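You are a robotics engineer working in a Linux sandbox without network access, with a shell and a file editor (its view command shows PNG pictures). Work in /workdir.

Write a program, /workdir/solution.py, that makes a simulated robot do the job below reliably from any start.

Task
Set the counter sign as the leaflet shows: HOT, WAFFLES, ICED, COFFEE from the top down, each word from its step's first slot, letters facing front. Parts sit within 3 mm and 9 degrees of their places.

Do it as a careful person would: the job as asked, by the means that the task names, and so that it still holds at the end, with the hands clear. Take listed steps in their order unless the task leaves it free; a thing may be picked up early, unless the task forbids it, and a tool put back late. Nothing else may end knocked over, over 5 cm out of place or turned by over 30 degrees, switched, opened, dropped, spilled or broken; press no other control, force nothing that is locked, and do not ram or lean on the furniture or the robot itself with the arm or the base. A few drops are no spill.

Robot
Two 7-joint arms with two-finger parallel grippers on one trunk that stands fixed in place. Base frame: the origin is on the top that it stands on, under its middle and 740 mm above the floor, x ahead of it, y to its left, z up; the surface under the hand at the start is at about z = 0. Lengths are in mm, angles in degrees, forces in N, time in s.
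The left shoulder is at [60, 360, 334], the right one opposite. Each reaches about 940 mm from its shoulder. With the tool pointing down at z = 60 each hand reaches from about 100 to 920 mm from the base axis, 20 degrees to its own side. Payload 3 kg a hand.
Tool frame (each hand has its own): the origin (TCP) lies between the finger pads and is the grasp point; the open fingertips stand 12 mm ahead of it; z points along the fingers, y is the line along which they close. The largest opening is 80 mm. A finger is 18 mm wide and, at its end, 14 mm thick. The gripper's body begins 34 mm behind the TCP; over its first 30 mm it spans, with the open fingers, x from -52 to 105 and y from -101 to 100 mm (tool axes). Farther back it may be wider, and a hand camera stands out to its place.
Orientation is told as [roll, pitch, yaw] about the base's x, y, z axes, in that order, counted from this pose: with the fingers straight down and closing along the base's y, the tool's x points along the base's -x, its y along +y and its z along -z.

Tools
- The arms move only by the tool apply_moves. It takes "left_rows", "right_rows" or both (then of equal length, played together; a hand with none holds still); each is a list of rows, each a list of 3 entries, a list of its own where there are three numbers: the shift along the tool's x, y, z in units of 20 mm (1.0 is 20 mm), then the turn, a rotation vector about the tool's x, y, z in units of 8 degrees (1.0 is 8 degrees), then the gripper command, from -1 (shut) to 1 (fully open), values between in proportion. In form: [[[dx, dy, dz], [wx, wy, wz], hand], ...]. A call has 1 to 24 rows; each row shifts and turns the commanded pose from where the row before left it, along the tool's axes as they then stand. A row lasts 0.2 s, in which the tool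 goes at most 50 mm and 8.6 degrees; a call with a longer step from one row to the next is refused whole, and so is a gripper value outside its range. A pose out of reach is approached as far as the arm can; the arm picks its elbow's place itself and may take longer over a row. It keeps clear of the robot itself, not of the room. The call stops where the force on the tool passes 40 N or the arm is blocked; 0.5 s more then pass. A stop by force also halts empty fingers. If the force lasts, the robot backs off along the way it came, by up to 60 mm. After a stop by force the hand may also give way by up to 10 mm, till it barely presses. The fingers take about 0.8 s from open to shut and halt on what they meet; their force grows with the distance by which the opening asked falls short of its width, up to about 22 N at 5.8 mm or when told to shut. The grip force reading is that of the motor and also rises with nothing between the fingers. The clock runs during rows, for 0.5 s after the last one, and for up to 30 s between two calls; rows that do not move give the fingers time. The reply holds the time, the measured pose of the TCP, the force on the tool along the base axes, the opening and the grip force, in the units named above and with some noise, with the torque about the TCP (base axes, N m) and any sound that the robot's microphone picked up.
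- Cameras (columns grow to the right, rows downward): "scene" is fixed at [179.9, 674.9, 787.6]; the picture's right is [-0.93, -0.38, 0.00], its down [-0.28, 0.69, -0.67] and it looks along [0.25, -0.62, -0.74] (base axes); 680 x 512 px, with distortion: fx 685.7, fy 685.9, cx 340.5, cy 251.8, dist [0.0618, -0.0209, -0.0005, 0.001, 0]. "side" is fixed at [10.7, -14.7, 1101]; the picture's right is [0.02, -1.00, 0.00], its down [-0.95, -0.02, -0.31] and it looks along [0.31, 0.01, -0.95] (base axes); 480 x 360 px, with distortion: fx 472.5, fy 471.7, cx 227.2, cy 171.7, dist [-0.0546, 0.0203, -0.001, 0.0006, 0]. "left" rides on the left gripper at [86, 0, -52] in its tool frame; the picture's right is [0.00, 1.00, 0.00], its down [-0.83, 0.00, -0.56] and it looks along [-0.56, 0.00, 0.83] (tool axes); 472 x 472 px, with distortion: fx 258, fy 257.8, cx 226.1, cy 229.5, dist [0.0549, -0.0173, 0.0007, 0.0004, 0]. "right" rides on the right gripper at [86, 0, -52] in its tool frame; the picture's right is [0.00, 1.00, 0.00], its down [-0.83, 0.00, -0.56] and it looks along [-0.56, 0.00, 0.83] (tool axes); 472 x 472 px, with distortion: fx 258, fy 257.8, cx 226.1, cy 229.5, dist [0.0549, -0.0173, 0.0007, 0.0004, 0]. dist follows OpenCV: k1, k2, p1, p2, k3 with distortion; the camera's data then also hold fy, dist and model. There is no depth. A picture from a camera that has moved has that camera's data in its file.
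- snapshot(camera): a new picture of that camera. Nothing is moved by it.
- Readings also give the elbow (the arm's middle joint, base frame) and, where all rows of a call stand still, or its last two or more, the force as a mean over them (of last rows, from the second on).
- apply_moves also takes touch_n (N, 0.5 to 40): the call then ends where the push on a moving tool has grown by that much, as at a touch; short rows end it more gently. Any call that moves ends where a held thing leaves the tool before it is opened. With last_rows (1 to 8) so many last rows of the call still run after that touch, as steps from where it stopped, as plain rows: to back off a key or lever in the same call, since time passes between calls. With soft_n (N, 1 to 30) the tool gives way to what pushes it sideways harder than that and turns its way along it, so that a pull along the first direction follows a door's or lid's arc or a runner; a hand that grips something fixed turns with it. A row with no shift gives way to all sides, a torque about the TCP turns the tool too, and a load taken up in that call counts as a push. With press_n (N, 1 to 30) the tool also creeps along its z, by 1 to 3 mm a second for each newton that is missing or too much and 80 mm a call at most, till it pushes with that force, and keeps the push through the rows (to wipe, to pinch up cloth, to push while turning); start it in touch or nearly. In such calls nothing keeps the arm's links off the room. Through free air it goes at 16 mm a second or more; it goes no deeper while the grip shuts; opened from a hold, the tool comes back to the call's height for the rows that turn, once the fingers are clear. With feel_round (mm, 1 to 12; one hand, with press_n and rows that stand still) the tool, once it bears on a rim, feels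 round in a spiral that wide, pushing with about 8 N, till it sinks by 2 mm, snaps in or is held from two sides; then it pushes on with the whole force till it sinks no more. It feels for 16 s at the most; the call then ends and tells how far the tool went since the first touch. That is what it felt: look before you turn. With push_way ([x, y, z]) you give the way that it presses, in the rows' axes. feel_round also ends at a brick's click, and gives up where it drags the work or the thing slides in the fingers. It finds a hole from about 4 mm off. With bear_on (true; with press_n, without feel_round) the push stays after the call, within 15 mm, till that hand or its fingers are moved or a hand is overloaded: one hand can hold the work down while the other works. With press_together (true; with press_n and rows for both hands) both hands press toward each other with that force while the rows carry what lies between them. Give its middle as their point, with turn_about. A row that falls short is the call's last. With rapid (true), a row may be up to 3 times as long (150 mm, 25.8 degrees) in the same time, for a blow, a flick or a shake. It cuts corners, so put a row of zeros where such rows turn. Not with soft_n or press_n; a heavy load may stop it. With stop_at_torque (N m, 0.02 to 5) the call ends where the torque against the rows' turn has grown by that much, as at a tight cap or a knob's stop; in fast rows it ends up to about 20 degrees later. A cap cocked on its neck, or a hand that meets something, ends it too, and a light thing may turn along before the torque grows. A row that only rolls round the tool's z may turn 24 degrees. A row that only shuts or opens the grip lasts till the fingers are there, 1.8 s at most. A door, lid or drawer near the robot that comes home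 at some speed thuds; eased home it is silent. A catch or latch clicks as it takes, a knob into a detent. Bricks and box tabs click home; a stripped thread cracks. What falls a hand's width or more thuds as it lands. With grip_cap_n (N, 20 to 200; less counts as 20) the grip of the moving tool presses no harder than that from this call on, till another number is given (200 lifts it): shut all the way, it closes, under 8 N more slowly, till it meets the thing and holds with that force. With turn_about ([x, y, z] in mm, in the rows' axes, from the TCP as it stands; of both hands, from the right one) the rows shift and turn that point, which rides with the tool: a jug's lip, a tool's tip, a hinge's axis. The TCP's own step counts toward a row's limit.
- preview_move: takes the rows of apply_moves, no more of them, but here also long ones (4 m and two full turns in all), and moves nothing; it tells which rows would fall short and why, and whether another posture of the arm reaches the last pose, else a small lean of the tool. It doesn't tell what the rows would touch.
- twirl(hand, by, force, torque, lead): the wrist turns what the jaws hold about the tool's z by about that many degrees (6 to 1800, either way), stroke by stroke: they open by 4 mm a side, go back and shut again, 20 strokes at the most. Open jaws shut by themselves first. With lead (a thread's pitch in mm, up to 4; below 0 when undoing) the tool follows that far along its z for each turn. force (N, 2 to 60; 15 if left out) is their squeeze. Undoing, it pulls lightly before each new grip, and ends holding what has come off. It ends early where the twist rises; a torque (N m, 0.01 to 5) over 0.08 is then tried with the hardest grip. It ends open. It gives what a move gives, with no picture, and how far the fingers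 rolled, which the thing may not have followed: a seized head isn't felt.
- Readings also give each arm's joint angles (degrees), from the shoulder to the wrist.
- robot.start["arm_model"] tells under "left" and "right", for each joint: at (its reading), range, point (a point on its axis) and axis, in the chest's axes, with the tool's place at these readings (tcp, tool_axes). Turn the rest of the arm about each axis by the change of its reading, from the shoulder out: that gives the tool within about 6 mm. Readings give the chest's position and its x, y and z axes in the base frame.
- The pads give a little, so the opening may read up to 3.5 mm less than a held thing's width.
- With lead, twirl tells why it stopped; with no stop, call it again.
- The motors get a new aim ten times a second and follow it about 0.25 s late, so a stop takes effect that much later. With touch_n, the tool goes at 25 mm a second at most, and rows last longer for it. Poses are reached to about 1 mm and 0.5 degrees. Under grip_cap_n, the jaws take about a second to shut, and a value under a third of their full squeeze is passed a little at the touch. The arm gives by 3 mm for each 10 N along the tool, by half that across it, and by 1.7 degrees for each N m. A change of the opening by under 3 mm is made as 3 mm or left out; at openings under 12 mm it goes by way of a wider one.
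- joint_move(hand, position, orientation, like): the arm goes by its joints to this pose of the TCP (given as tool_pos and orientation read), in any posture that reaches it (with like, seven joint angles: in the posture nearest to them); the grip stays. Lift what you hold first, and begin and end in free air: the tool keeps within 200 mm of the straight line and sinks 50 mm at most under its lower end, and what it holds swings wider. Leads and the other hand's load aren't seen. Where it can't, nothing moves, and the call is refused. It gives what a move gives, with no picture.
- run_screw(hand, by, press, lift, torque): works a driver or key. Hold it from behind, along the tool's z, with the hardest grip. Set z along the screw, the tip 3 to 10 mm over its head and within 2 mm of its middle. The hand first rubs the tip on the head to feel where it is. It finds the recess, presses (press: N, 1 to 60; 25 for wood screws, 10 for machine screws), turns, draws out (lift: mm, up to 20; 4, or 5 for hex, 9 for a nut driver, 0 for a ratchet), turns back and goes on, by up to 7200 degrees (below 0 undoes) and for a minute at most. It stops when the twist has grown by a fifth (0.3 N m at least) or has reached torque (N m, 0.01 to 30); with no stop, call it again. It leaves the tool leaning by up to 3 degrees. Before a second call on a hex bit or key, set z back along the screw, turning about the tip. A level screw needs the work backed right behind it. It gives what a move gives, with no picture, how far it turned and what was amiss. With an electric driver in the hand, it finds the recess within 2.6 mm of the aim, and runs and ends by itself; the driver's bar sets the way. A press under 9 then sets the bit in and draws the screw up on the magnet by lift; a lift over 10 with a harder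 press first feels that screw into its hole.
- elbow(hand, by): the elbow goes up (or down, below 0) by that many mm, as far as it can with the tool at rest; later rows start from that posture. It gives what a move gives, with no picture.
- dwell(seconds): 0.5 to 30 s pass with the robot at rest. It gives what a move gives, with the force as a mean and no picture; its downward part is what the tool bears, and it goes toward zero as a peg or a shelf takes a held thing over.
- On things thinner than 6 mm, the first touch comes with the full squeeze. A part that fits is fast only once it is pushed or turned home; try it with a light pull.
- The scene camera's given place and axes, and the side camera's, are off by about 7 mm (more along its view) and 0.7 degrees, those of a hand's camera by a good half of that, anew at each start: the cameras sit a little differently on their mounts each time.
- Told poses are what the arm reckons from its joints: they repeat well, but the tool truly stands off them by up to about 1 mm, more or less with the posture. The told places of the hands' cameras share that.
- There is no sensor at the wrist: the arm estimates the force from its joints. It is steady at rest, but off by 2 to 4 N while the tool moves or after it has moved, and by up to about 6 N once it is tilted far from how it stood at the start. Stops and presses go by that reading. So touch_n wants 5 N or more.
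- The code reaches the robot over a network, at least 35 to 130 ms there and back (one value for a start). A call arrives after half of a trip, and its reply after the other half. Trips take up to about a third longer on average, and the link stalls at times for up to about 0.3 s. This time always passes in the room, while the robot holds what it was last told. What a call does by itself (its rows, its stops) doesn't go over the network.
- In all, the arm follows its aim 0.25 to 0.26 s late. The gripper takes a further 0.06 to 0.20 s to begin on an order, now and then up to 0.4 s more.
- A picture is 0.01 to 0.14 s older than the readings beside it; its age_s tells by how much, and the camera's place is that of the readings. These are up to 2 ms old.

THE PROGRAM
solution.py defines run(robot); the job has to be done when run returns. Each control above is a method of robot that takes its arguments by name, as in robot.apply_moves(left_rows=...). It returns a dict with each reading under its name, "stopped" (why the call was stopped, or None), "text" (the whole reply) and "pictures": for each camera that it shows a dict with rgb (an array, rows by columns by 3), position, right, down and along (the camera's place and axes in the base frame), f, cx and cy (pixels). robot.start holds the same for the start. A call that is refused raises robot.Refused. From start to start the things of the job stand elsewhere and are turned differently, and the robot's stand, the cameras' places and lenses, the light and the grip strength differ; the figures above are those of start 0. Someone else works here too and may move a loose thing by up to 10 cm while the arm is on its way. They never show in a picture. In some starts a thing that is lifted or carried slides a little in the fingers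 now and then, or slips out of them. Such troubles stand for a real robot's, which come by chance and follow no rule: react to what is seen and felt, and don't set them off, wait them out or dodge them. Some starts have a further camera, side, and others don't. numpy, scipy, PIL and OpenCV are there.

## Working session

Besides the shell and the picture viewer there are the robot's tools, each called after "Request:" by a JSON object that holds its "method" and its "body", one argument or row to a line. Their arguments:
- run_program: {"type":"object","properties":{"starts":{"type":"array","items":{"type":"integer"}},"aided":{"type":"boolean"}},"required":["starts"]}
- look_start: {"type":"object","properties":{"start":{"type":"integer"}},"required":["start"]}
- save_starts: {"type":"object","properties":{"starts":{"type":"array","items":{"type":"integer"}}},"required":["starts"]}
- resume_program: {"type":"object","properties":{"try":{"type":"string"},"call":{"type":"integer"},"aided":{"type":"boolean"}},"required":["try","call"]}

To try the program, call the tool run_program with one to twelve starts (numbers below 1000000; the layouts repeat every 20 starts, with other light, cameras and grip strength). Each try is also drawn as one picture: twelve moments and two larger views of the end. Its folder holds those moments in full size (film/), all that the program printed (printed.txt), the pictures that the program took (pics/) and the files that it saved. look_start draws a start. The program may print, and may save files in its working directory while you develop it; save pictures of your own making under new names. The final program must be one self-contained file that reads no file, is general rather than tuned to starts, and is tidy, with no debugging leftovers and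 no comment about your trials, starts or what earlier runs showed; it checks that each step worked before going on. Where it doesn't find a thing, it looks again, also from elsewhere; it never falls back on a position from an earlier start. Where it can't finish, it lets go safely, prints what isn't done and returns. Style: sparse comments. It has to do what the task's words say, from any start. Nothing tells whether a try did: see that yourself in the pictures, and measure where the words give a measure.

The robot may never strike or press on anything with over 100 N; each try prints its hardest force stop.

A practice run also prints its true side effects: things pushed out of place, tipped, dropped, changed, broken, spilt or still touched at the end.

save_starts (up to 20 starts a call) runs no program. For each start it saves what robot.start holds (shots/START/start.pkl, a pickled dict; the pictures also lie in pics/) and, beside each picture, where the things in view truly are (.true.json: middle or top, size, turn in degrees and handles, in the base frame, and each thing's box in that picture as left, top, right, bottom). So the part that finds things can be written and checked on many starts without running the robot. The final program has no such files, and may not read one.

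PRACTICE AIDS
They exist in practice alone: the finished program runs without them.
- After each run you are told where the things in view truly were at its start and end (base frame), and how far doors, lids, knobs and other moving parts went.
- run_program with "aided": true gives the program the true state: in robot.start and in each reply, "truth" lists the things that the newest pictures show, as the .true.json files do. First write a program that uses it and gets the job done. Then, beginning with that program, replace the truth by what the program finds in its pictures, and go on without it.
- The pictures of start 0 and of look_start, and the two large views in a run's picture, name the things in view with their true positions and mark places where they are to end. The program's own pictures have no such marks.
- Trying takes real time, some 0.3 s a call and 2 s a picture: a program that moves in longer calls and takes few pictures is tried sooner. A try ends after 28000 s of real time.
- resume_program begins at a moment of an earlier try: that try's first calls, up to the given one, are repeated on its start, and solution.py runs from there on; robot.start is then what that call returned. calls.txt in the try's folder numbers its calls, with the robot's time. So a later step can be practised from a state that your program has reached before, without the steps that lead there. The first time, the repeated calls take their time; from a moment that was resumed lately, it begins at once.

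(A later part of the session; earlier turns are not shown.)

View /workdir/runs/002_start0/film.png

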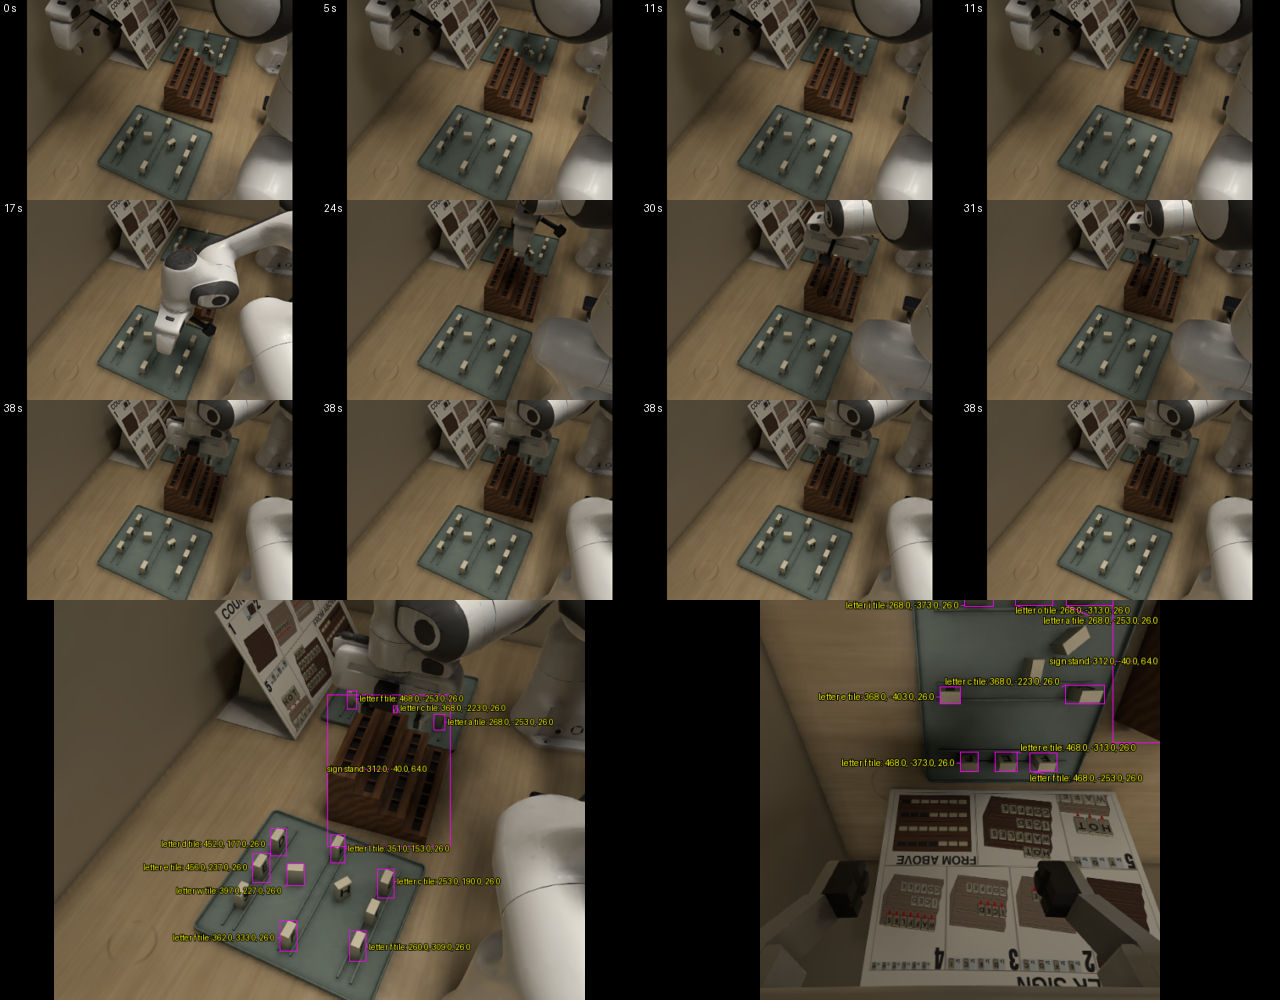

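```bash
cd /workdir; cat > dev/mont.py <<'E'
import cv2,numpy as np,sys
def mont(files,out,cols=4,size=472,rot=True,gain=1.0):
    ims=[]
    for f in files:
        i=cv2.imread(f) if isinstance(f,str) else f
        if rot: i=cv2.rotate(i,cv2.ROTATE_180)
        i=cv2.resize(i,(size,size),interpolation=cv2.INTER_CUBIC if size>i.shape[0] else cv2.INTER_AREA)
        i=np.clip(i*gain,0,255).astype(np.uint8)
        if isinstance(f,str): cv2.putText(i,f.split('/')[-1],(4,14),0,0.5,(0,255,255),1)
        ims.append(i)
    while len(ims)%cols: ims.append(np.zeros_like(ims[0]))
    cv2.imwrite(out,np.vstack([np.hstack(ims[k:k+cols]) for k in range(0,len(ims),cols)]))
if __name__=='__main__':
    mont(sys.argv[4:],sys.argv[1],int(sys.argv[2]),int(sys.argv[3]),gain=1.4)
E
python3 dev/mont.py view/a.png 4 472 $(ls runs/002_start0/pics/*_{left,right}.png | grep -v 000_ | sort)
```

```text
(no output)
```

View /workdir/view/a.png

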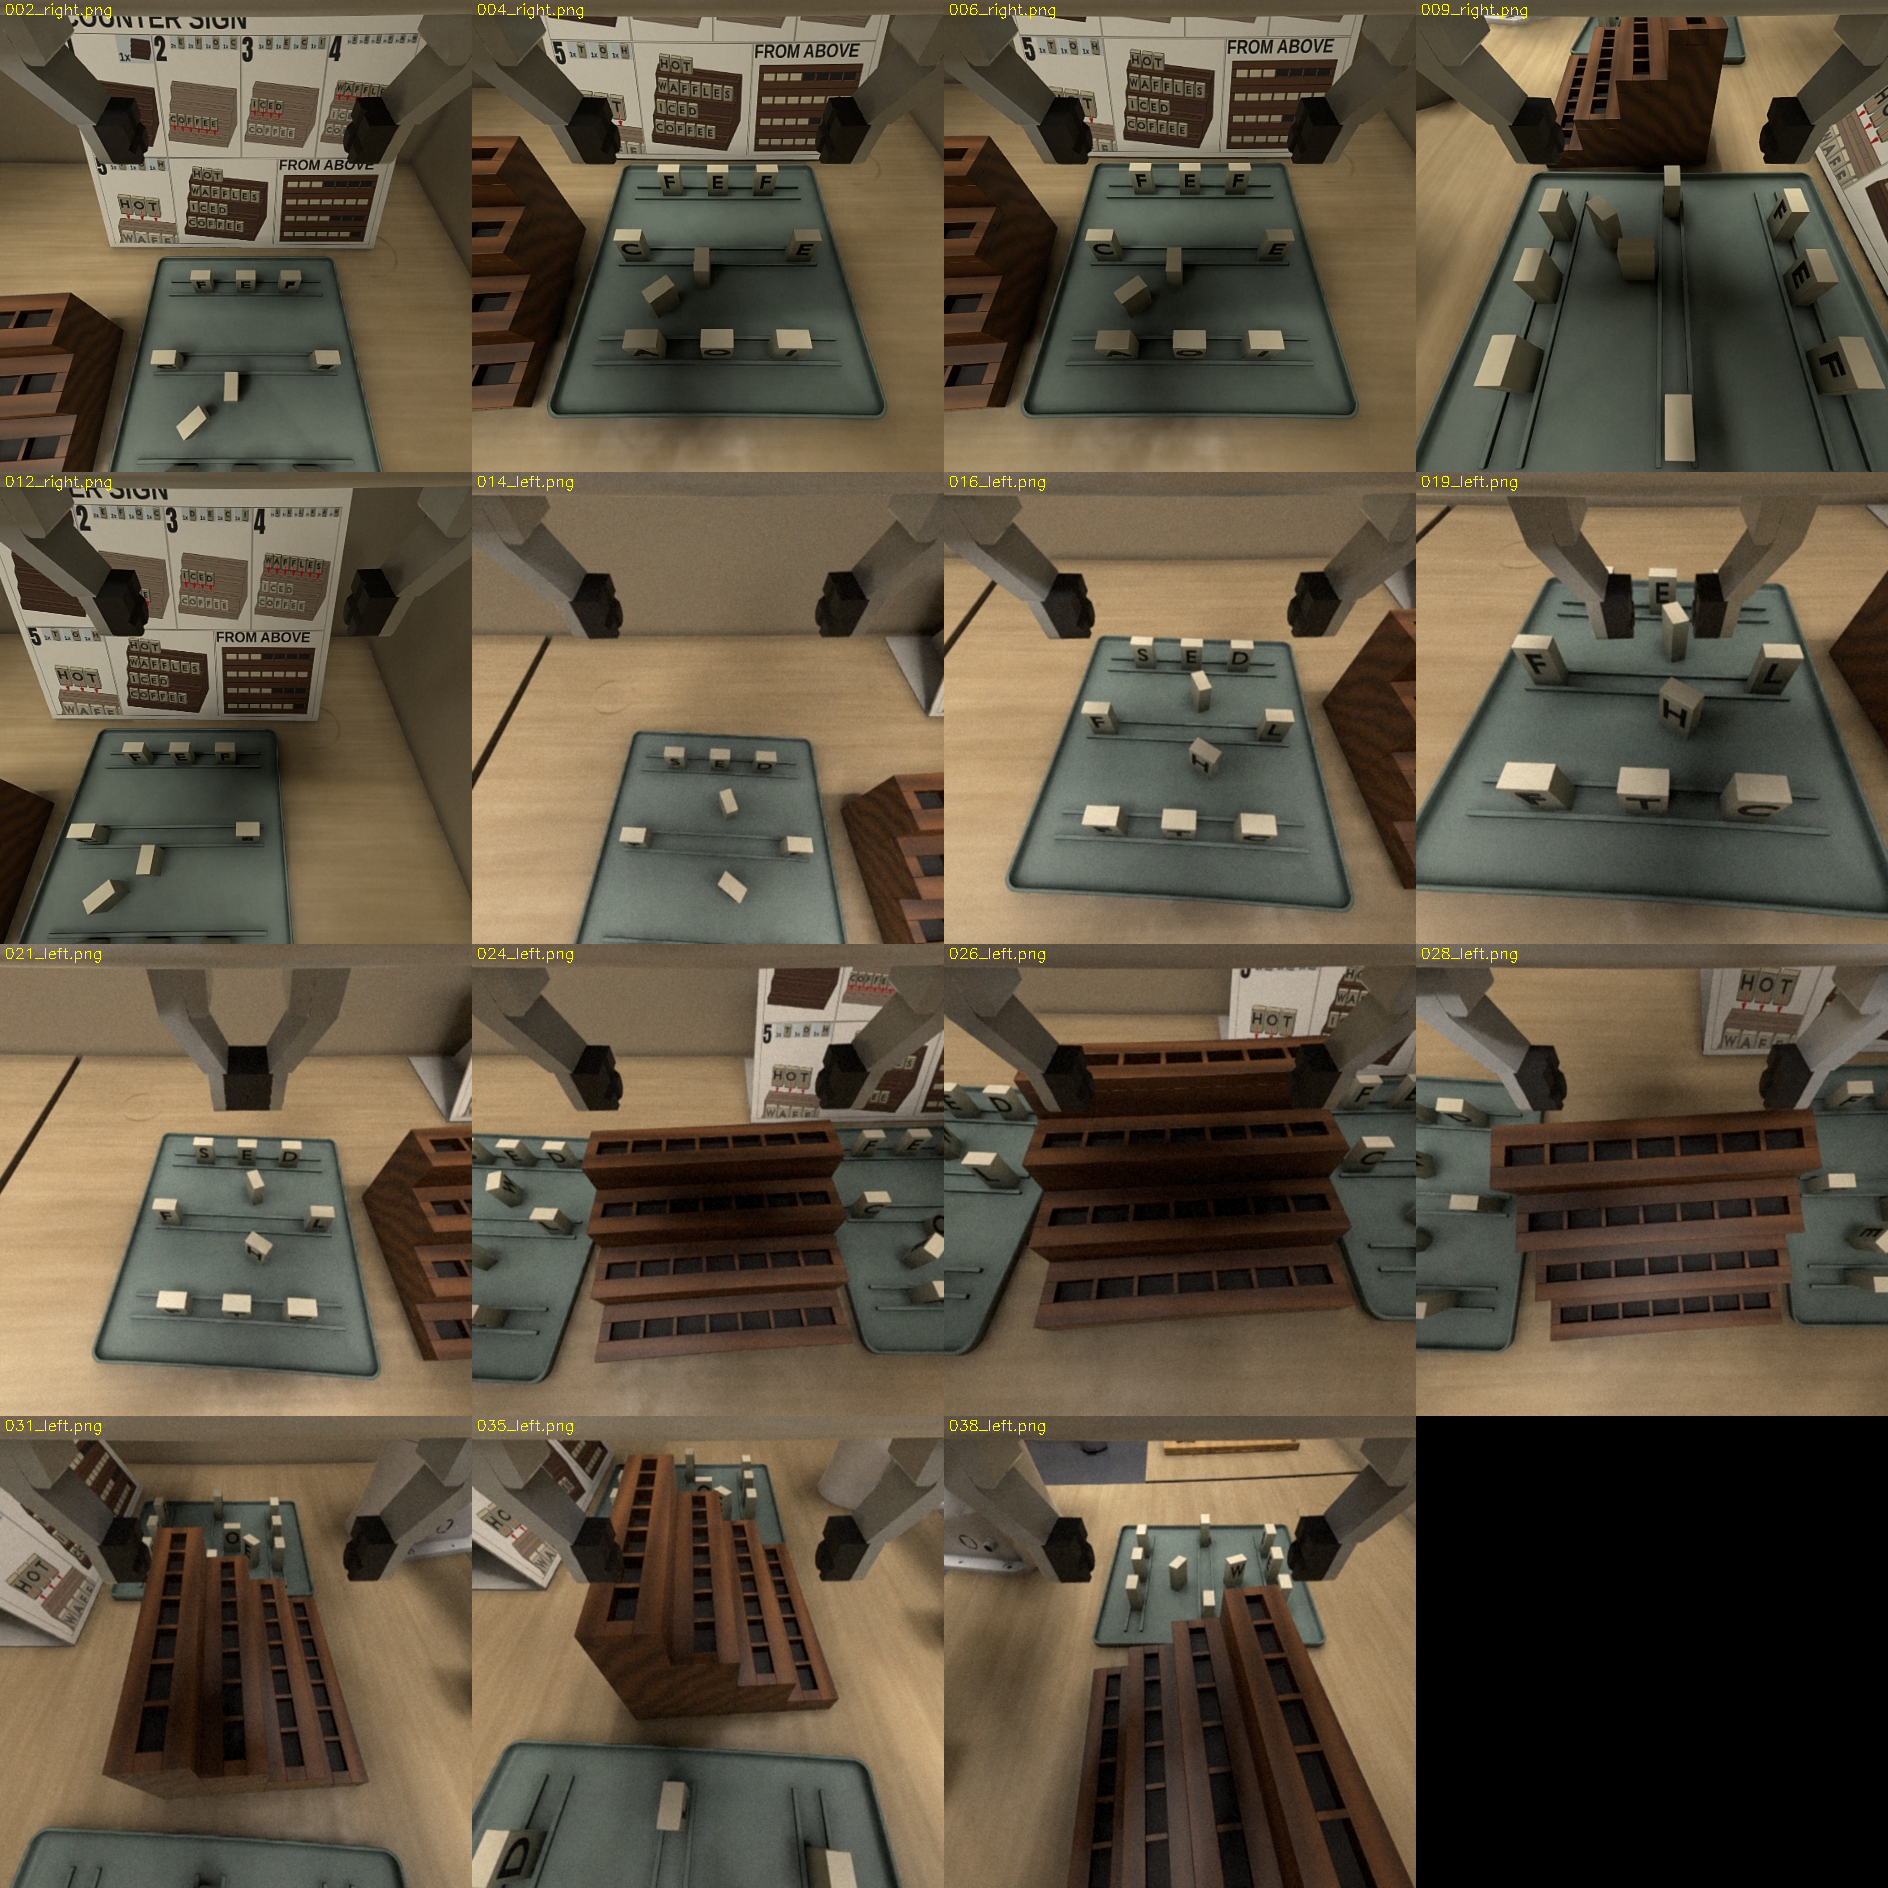

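```bash
cd /workdir; python3 -c "
import cv2,numpy as np
ims=[]
for n in ['026','028','031','038']:
    i=cv2.imread(f'runs/002_start0/pics/{n}_left.png').astype(np.float32)
    i=255*(np.clip(i*2.0/255,0,1))**0.7
    ims.append(cv2.resize(i,None,fx=2,fy=2,interpolation=cv2.INTER_CUBIC))
cv2.imwrite('view/a.png',np.vstack([np.hstack(ims[:2]),np.hstack(ims[2:])]))
"
```

```text
[ WARN:0@0.214] global loadsave.cpp:1063 imwrite_ Unsupported depth image for selected encoder is fallbacked to CV_8U.
```

View /workdir/view/a.png

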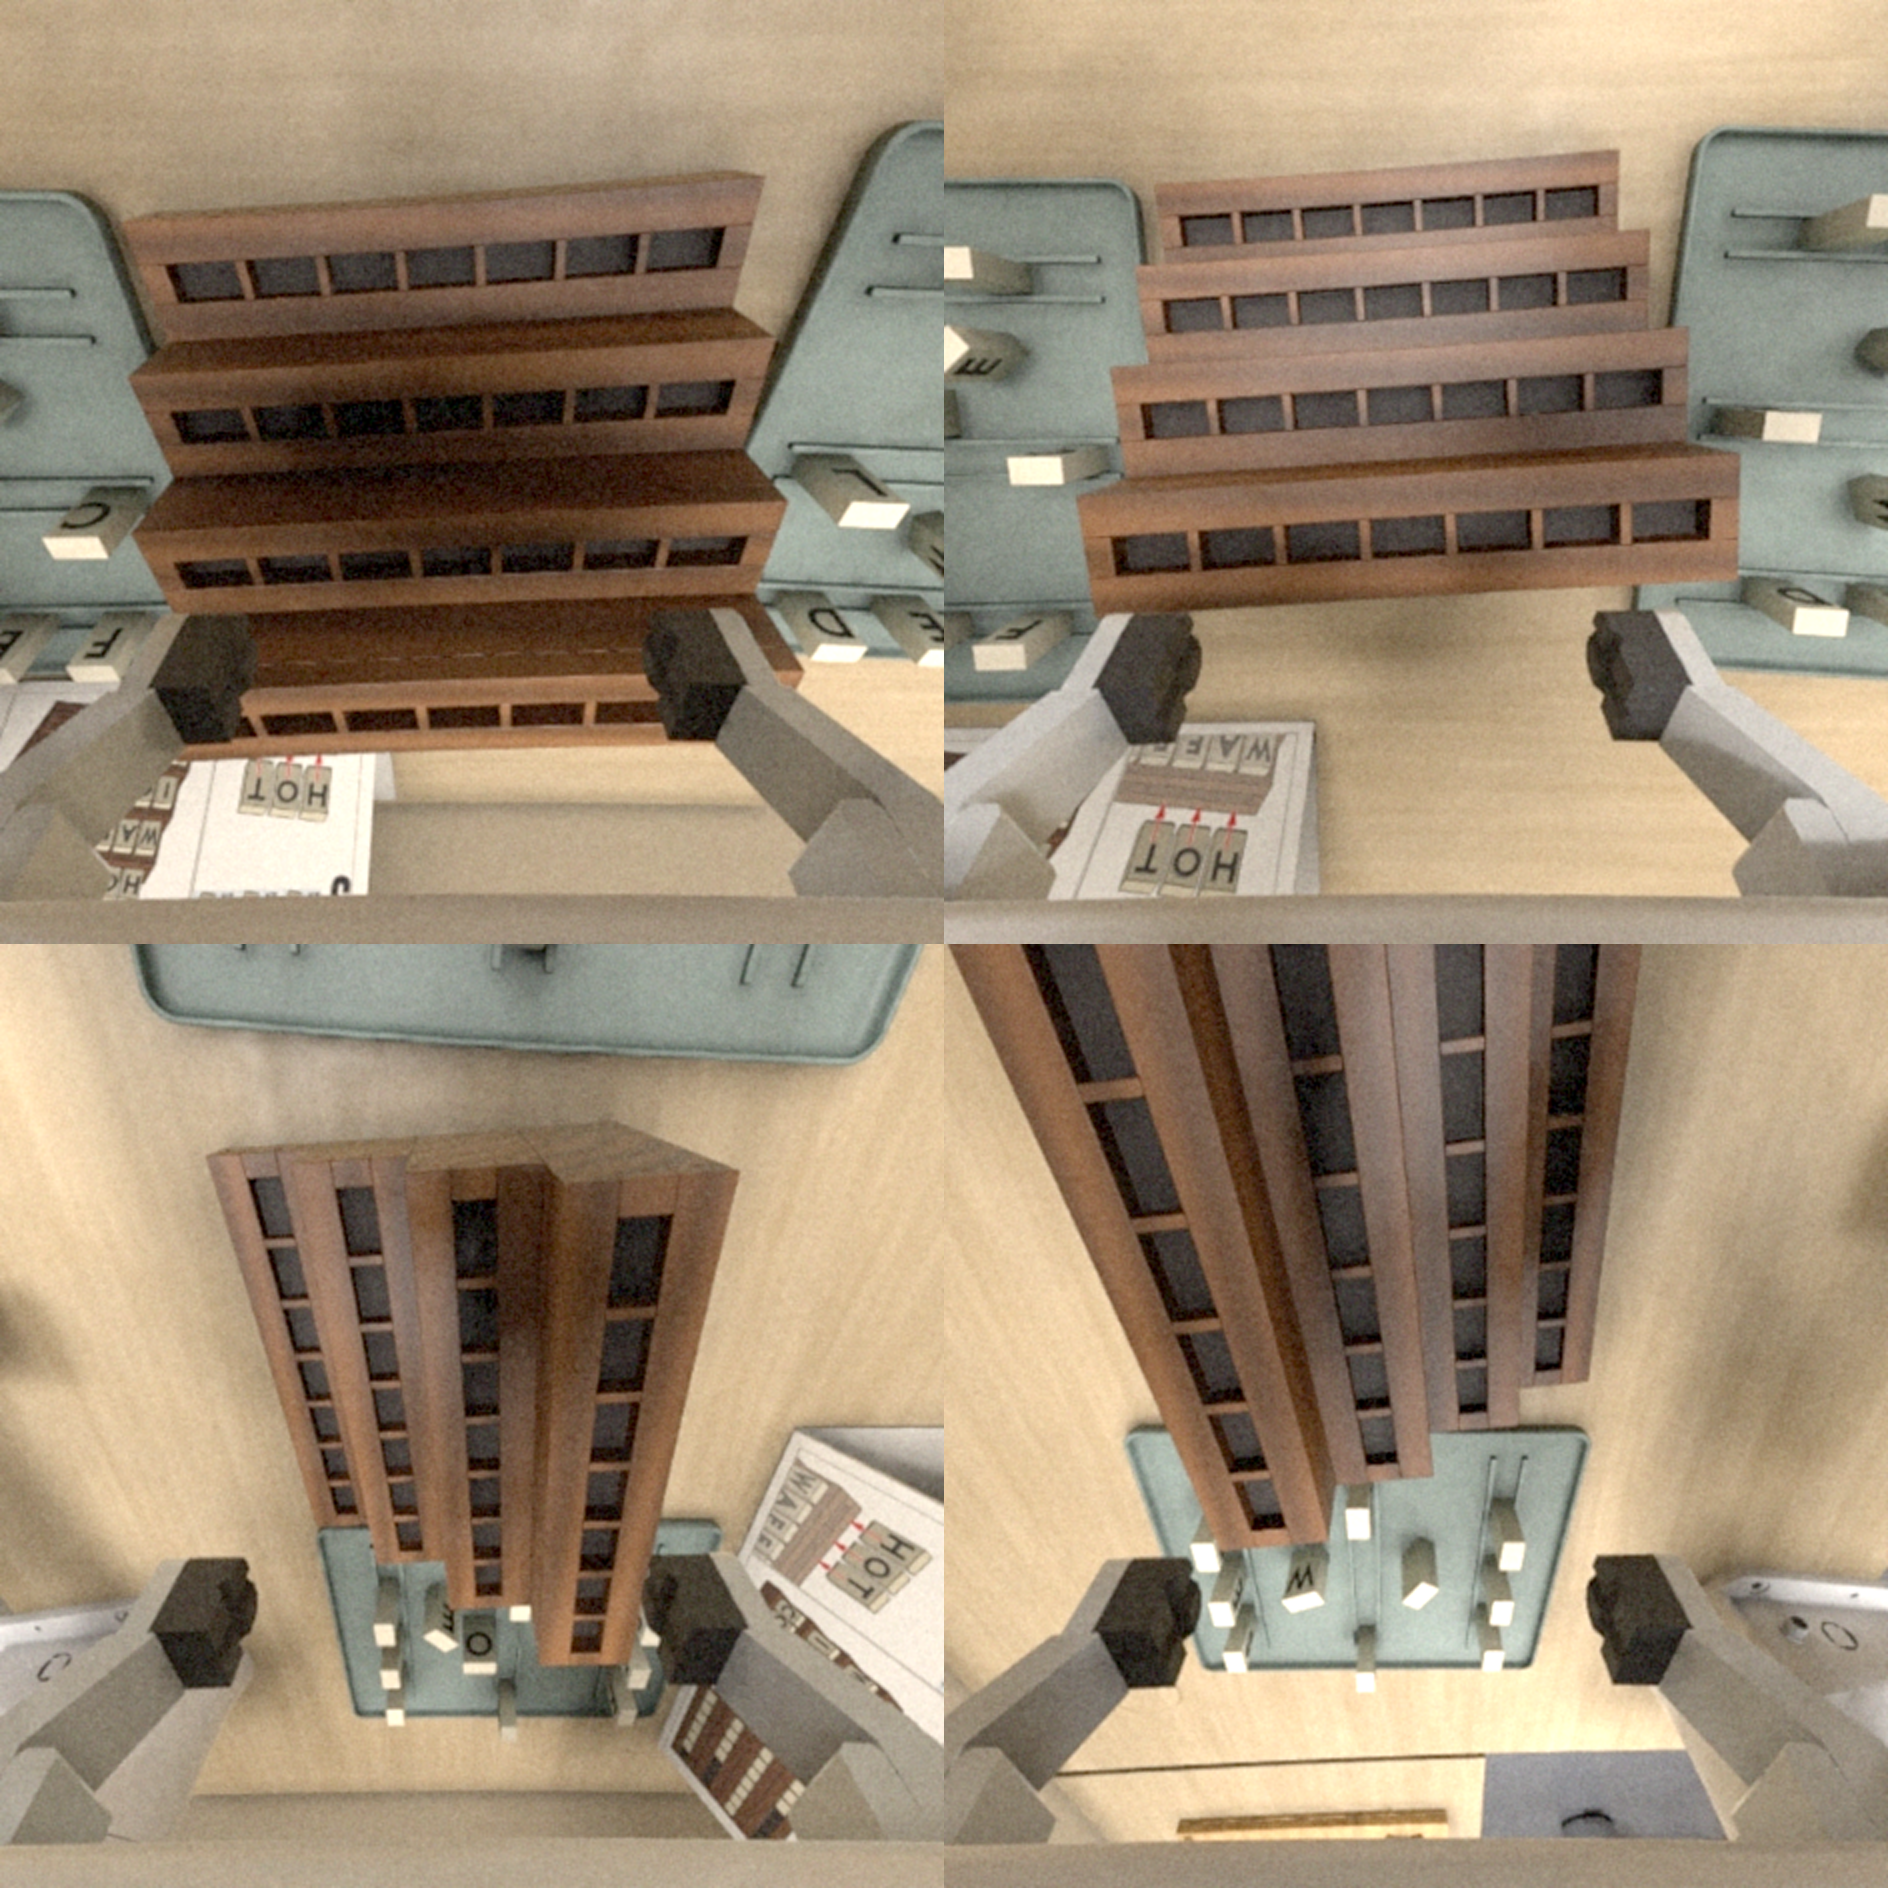

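```bash
cd /workdir; cat > dev/geo0.py <<'E'
import numpy as np, cv2, pickle, sys
from scipy.spatial.transform import Rotation as Rot
from scipy.optimize import least_squares
log=pickle.load(open('runs/002_start0/log.pkl','rb'))
views=[l[3] for l in log if l[0]=='left'][4:]
def proj(p,P,c):
    R=np.array([p['right'],p['down'],p['along']])
    q=(P-p['position'])@R.T
    q=(q-c[:3])@Rot.from_rotvec(c[3:6],degrees=True).as_matrix()
    x=q[:,0]/q[:,2];y=q[:,1]/q[:,2];r2=x*x+y*y;k1,k2,p1,p2,k3=p['dist']
    d=1+k1*r2+k2*r2**2+k3*r2**3
    return np.c_[p['f']*(x*d+2*p1*x*y+p2*(r2+2*x*x))+p['cx'],p['fy']*(y*d+p1*(r2+2*y*y)+2*p2*x*y)+p['cy']]
def world(L,s):
    a=np.radians(s[2]);c,n=np.cos(a),np.sin(a)
    return np.c_[s[0]+c*L[:,0]-n*L[:,1],s[1]+n*L[:,0]+c*L[:,1],L[:,2]]
# hand-picked corners (2x picture coordinates); stand frame: x along the row (reading direction), y to the back
obs=[]
def add(v,off,k,side,back,uv): obs.append((v,k,side,back,((uv[0]-off[0]+.5)/2-.5,(uv[1]-off[1]+.5)/2-.5)))
o=(944,0)
for k,(a,b) in enumerate([((1157,184),(1619,150)),((1137,266),(1649,229)),((1112,367),(1688,326)),((1078,496),(1739,452))]):
    add(2,o,k,1,0,a);add(2,o,k,-1,0,b)
add(2,o,3,-1,1,(1738,579))
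o=(0,0)
add(1,o,0,-1,0,(764,177));add(1,o,0,1,0,(123,221));add(1,o,1,-1,0,(775,338));add(1,o,1,1,0,(130,378));add(1,o,2,-1,0,(786,502));add(1,o,2,1,0,(133,533));add(1,o,3,-1,0,(804,668));add(1,o,0,-1,1,(733,308));add(1,o,1,-1,1,(743,449));add(1,o,1,1,1,(175,476))
o=(0,944)
add(3,o,0,-1,0,(208,1156));add(3,o,3,-1,1,(739,1170));add(3,o,3,-1,0,(553,1184));add(3,o,3,1,0,(543,1664));add(3,o,3,1,1,(630,1664));add(3,o,2,1,0,(448,1606));add(3,o,1,1,0,(376,1563));add(3,o,0,1,0,(314,1524))
o=(944,944)
add(5,o,0,-1,0,(1588,1381));add(5,o,1,-1,0,(1519,1426));add(5,o,2,-1,0,(1430,1476));add(5,o,3,-1,0,(1326,1541));add(5,o,3,-1,1,(1220,1549))
def res(x):
    c=x[:6];s=x[6:9];h=list(x[9:12])+[128.]
    out=[]
    for v,k,side,back,uv in obs:
        L=np.array([[side*116.5,-92+46*(k+back),h[k]]])
        out+=list(proj(views[v],world(L,s),c)[0]-uv)
    return np.array(out)
if __name__=='__main__':
    r=least_squares(res,[0]*6+[312,-40,-87,14,52,90]);print(r.x.round(2),np.round(r.fun,1))
    np.save('/tmp/x0.npy',r.x)
    x=r.x
    # rectify each step top from view 2 (and 3)
    rows=[]
    for v in (2,3,0):
      for k in range(4):
        h=(list(x[9:12])+[128.])[k]
        gx,gy=np.meshgrid(np.arange(-125,125,1/7.),np.arange(26,-26,-1/5.))
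        L=np.c_[gx.ravel(),gy.ravel()-69+46*k,np.full(gx.size,h)]
        uv=proj(views[v],world(L,x[6:9]),x[:6]).astype(np.float32).reshape(gx.shape+(2,))
        im=cv2.remap(views[v]['rgb'][...,::-1],uv[...,0],uv[...,1],cv2.INTER_CUBIC).astype(np.float32)
        rows.append((255*np.clip(im*2/255,0,1)**.7).astype(np.uint8))
    cv2.imwrite('view/a.png',np.vstack(rows[:7]))
E
python3 dev/geo0.py
```

```text
[  3.81   2.03  -6.37   0.41  -0.66   0.47 311.87 -39.6  -87.01  25.68
  60.11  93.71] [-0.2  1.   0.3 -0.6 -0.4  0.4  0.6 -0.7 -0.3 -0.   0.   0.1 -0.4 -0.5
  0.3  0.3 -0.9  0.3 -0.1  0.   0.7  1.4 -0.  -0.1 -0.6 -0.8  0.6 -0.7
 -0.3 -1.  -0.1  1.6 -0.7 -0.4 -0.5 -0.3 -0.   0.6 -0.8 -0.2 -1.5 -0.4
  3.  -0.3 -2.7 -0.1 -0.7 -1.   0.6  0.5  0.8 -0.2  2.1  0.5  0.   0.8
 -0.8 -0.2  1.3  0.3  0.9  0.  -0.1  0.6]
```

View /workdir/view/a.png

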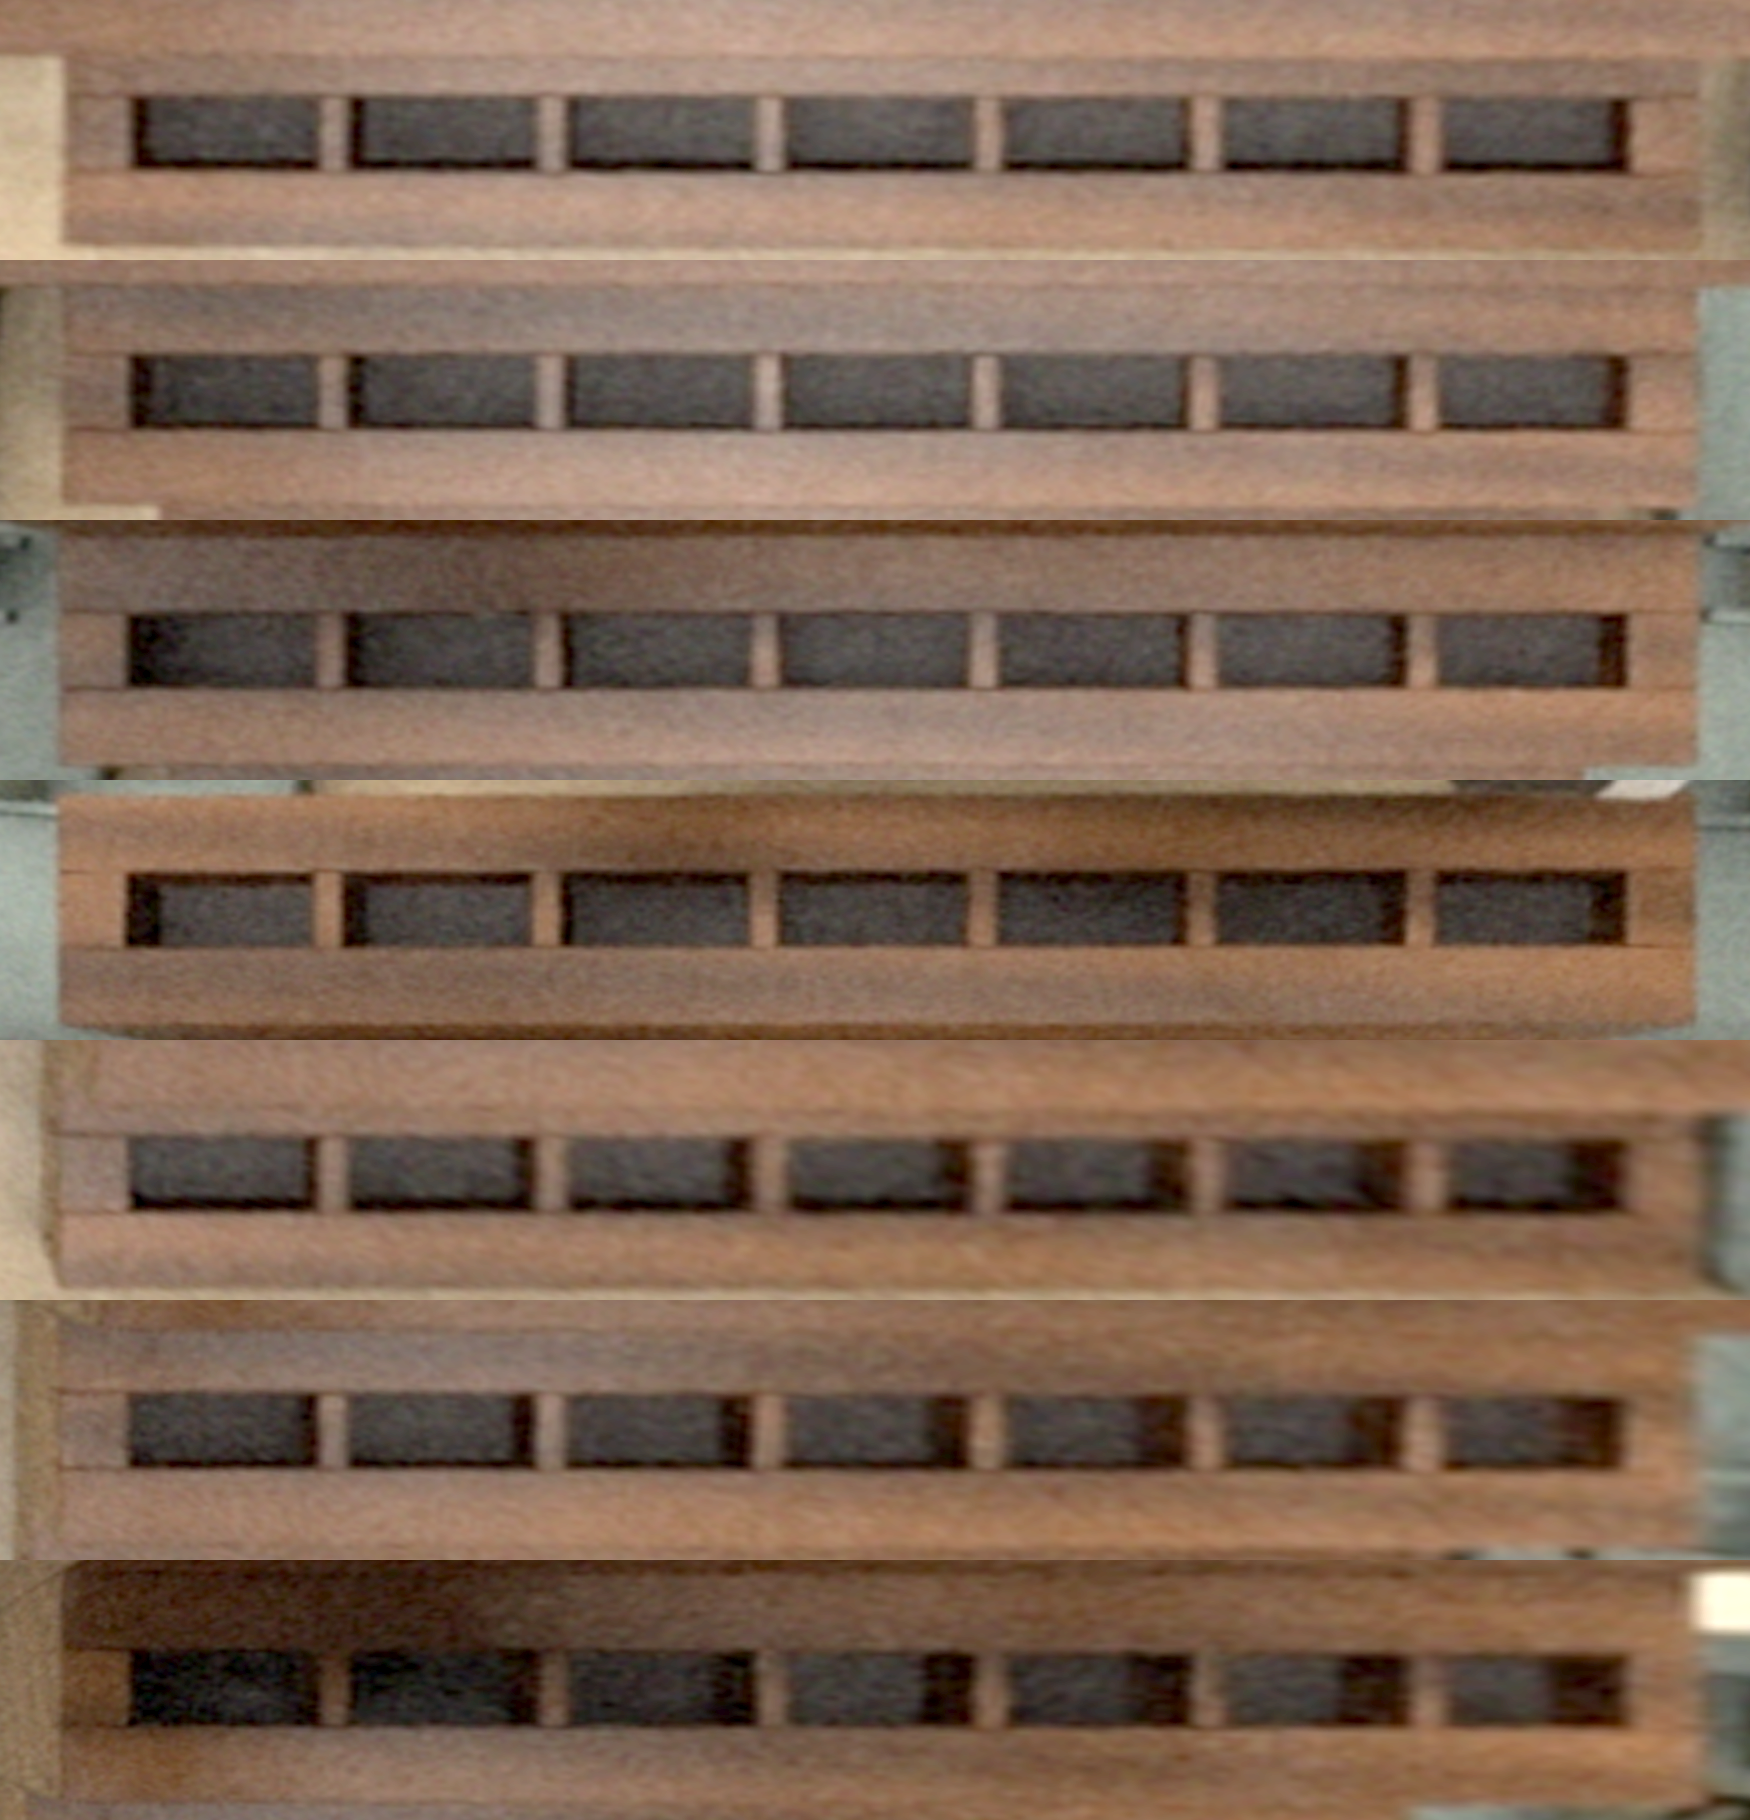

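```bash
cd /workdir; cat > dev/ortho.py <<'E'
import numpy as np, cv2, pickle
def proj(p,P):
    R=np.array([p['right'],p['down'],p['along']])
    q=(P-p['position'])@R.T
    x=q[:,0]/q[:,2];y=q[:,1]/q[:,2];r2=x*x+y*y;k1,k2,p1,p2,k3=p['dist']
    d=1+k1*r2+k2*r2**2+k3*r2**3
    uv=np.c_[p['f']*(x*d+2*p1*x*y+p2*(r2+2*x*x))+p['cx'],p['fy']*(y*d+p1*(r2+2*y*y)+2*p2*x*y)+p['cy']]
    uv[(q[:,2]<=0)|(r2>2.2)]=-9
    return uv
out=[]
for s,c in [(0,'side'),(4,'side'),(19,'side'),(16,'side'),(5,'side'),(7,'scene')]:
    p=pickle.load(open(f'shots/{s}/start.pkl','rb'))['pictures'][c]
    gy,gx=np.meshgrid(np.arange(600,-800,-2.),np.arange(900,-100,-2.))
    uv=proj(p,np.c_[gx.ravel(),gy.ravel(),0*gx.ravel()]).astype(np.float32).reshape(gx.shape+(2,))
    im=cv2.remap(np.ascontiguousarray(p['rgb'][...,::-1]),uv[...,0],uv[...,1],cv2.INTER_LINEAR)
    for y in range(-700,601,100):
        cv2.line(im,((600-y)//2,0),((600-y)//2,500),(0,255,255),1) if y in(-700,-600,-500,0) else 0; cv2.putText(im,str(y),((600-y)//2-12,495),0,.35,(0,0,255))
    for x in range(0,901,100):
        cv2.line(im,(0,(900-x)//2),(700,(900-x)//2),(0,255,255),1) if x in(100,500,600,800) else 0; cv2.putText(im,str(x),(0,(900-x)//2),0,.35,(0,0,255))
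    cv2.putText(im,str(s),(30,20),0,.7,(0,0,255),2)
    out.append(im)
cv2.imwrite('view/a.png',np.vstack([np.hstack(out[i:i+2]) for i in (0,2,4)]))
ims=[]
for n in ['014','019','021']:
    i=cv2.imread(f'runs/002_start0/pics/{n}_left.png').astype(np.float32)[290:472,20:440]
    ims.append(cv2.resize((255*(np.clip(i*1.6/255,0,1))**0.6).astype(np.uint8),None,fx=3,fy=3,interpolation=cv2.INTER_CUBIC))
cv2.imwrite('view/b.png',np.vstack(ims))
E
python3 dev/ortho.py
```

```text
(no output)
```

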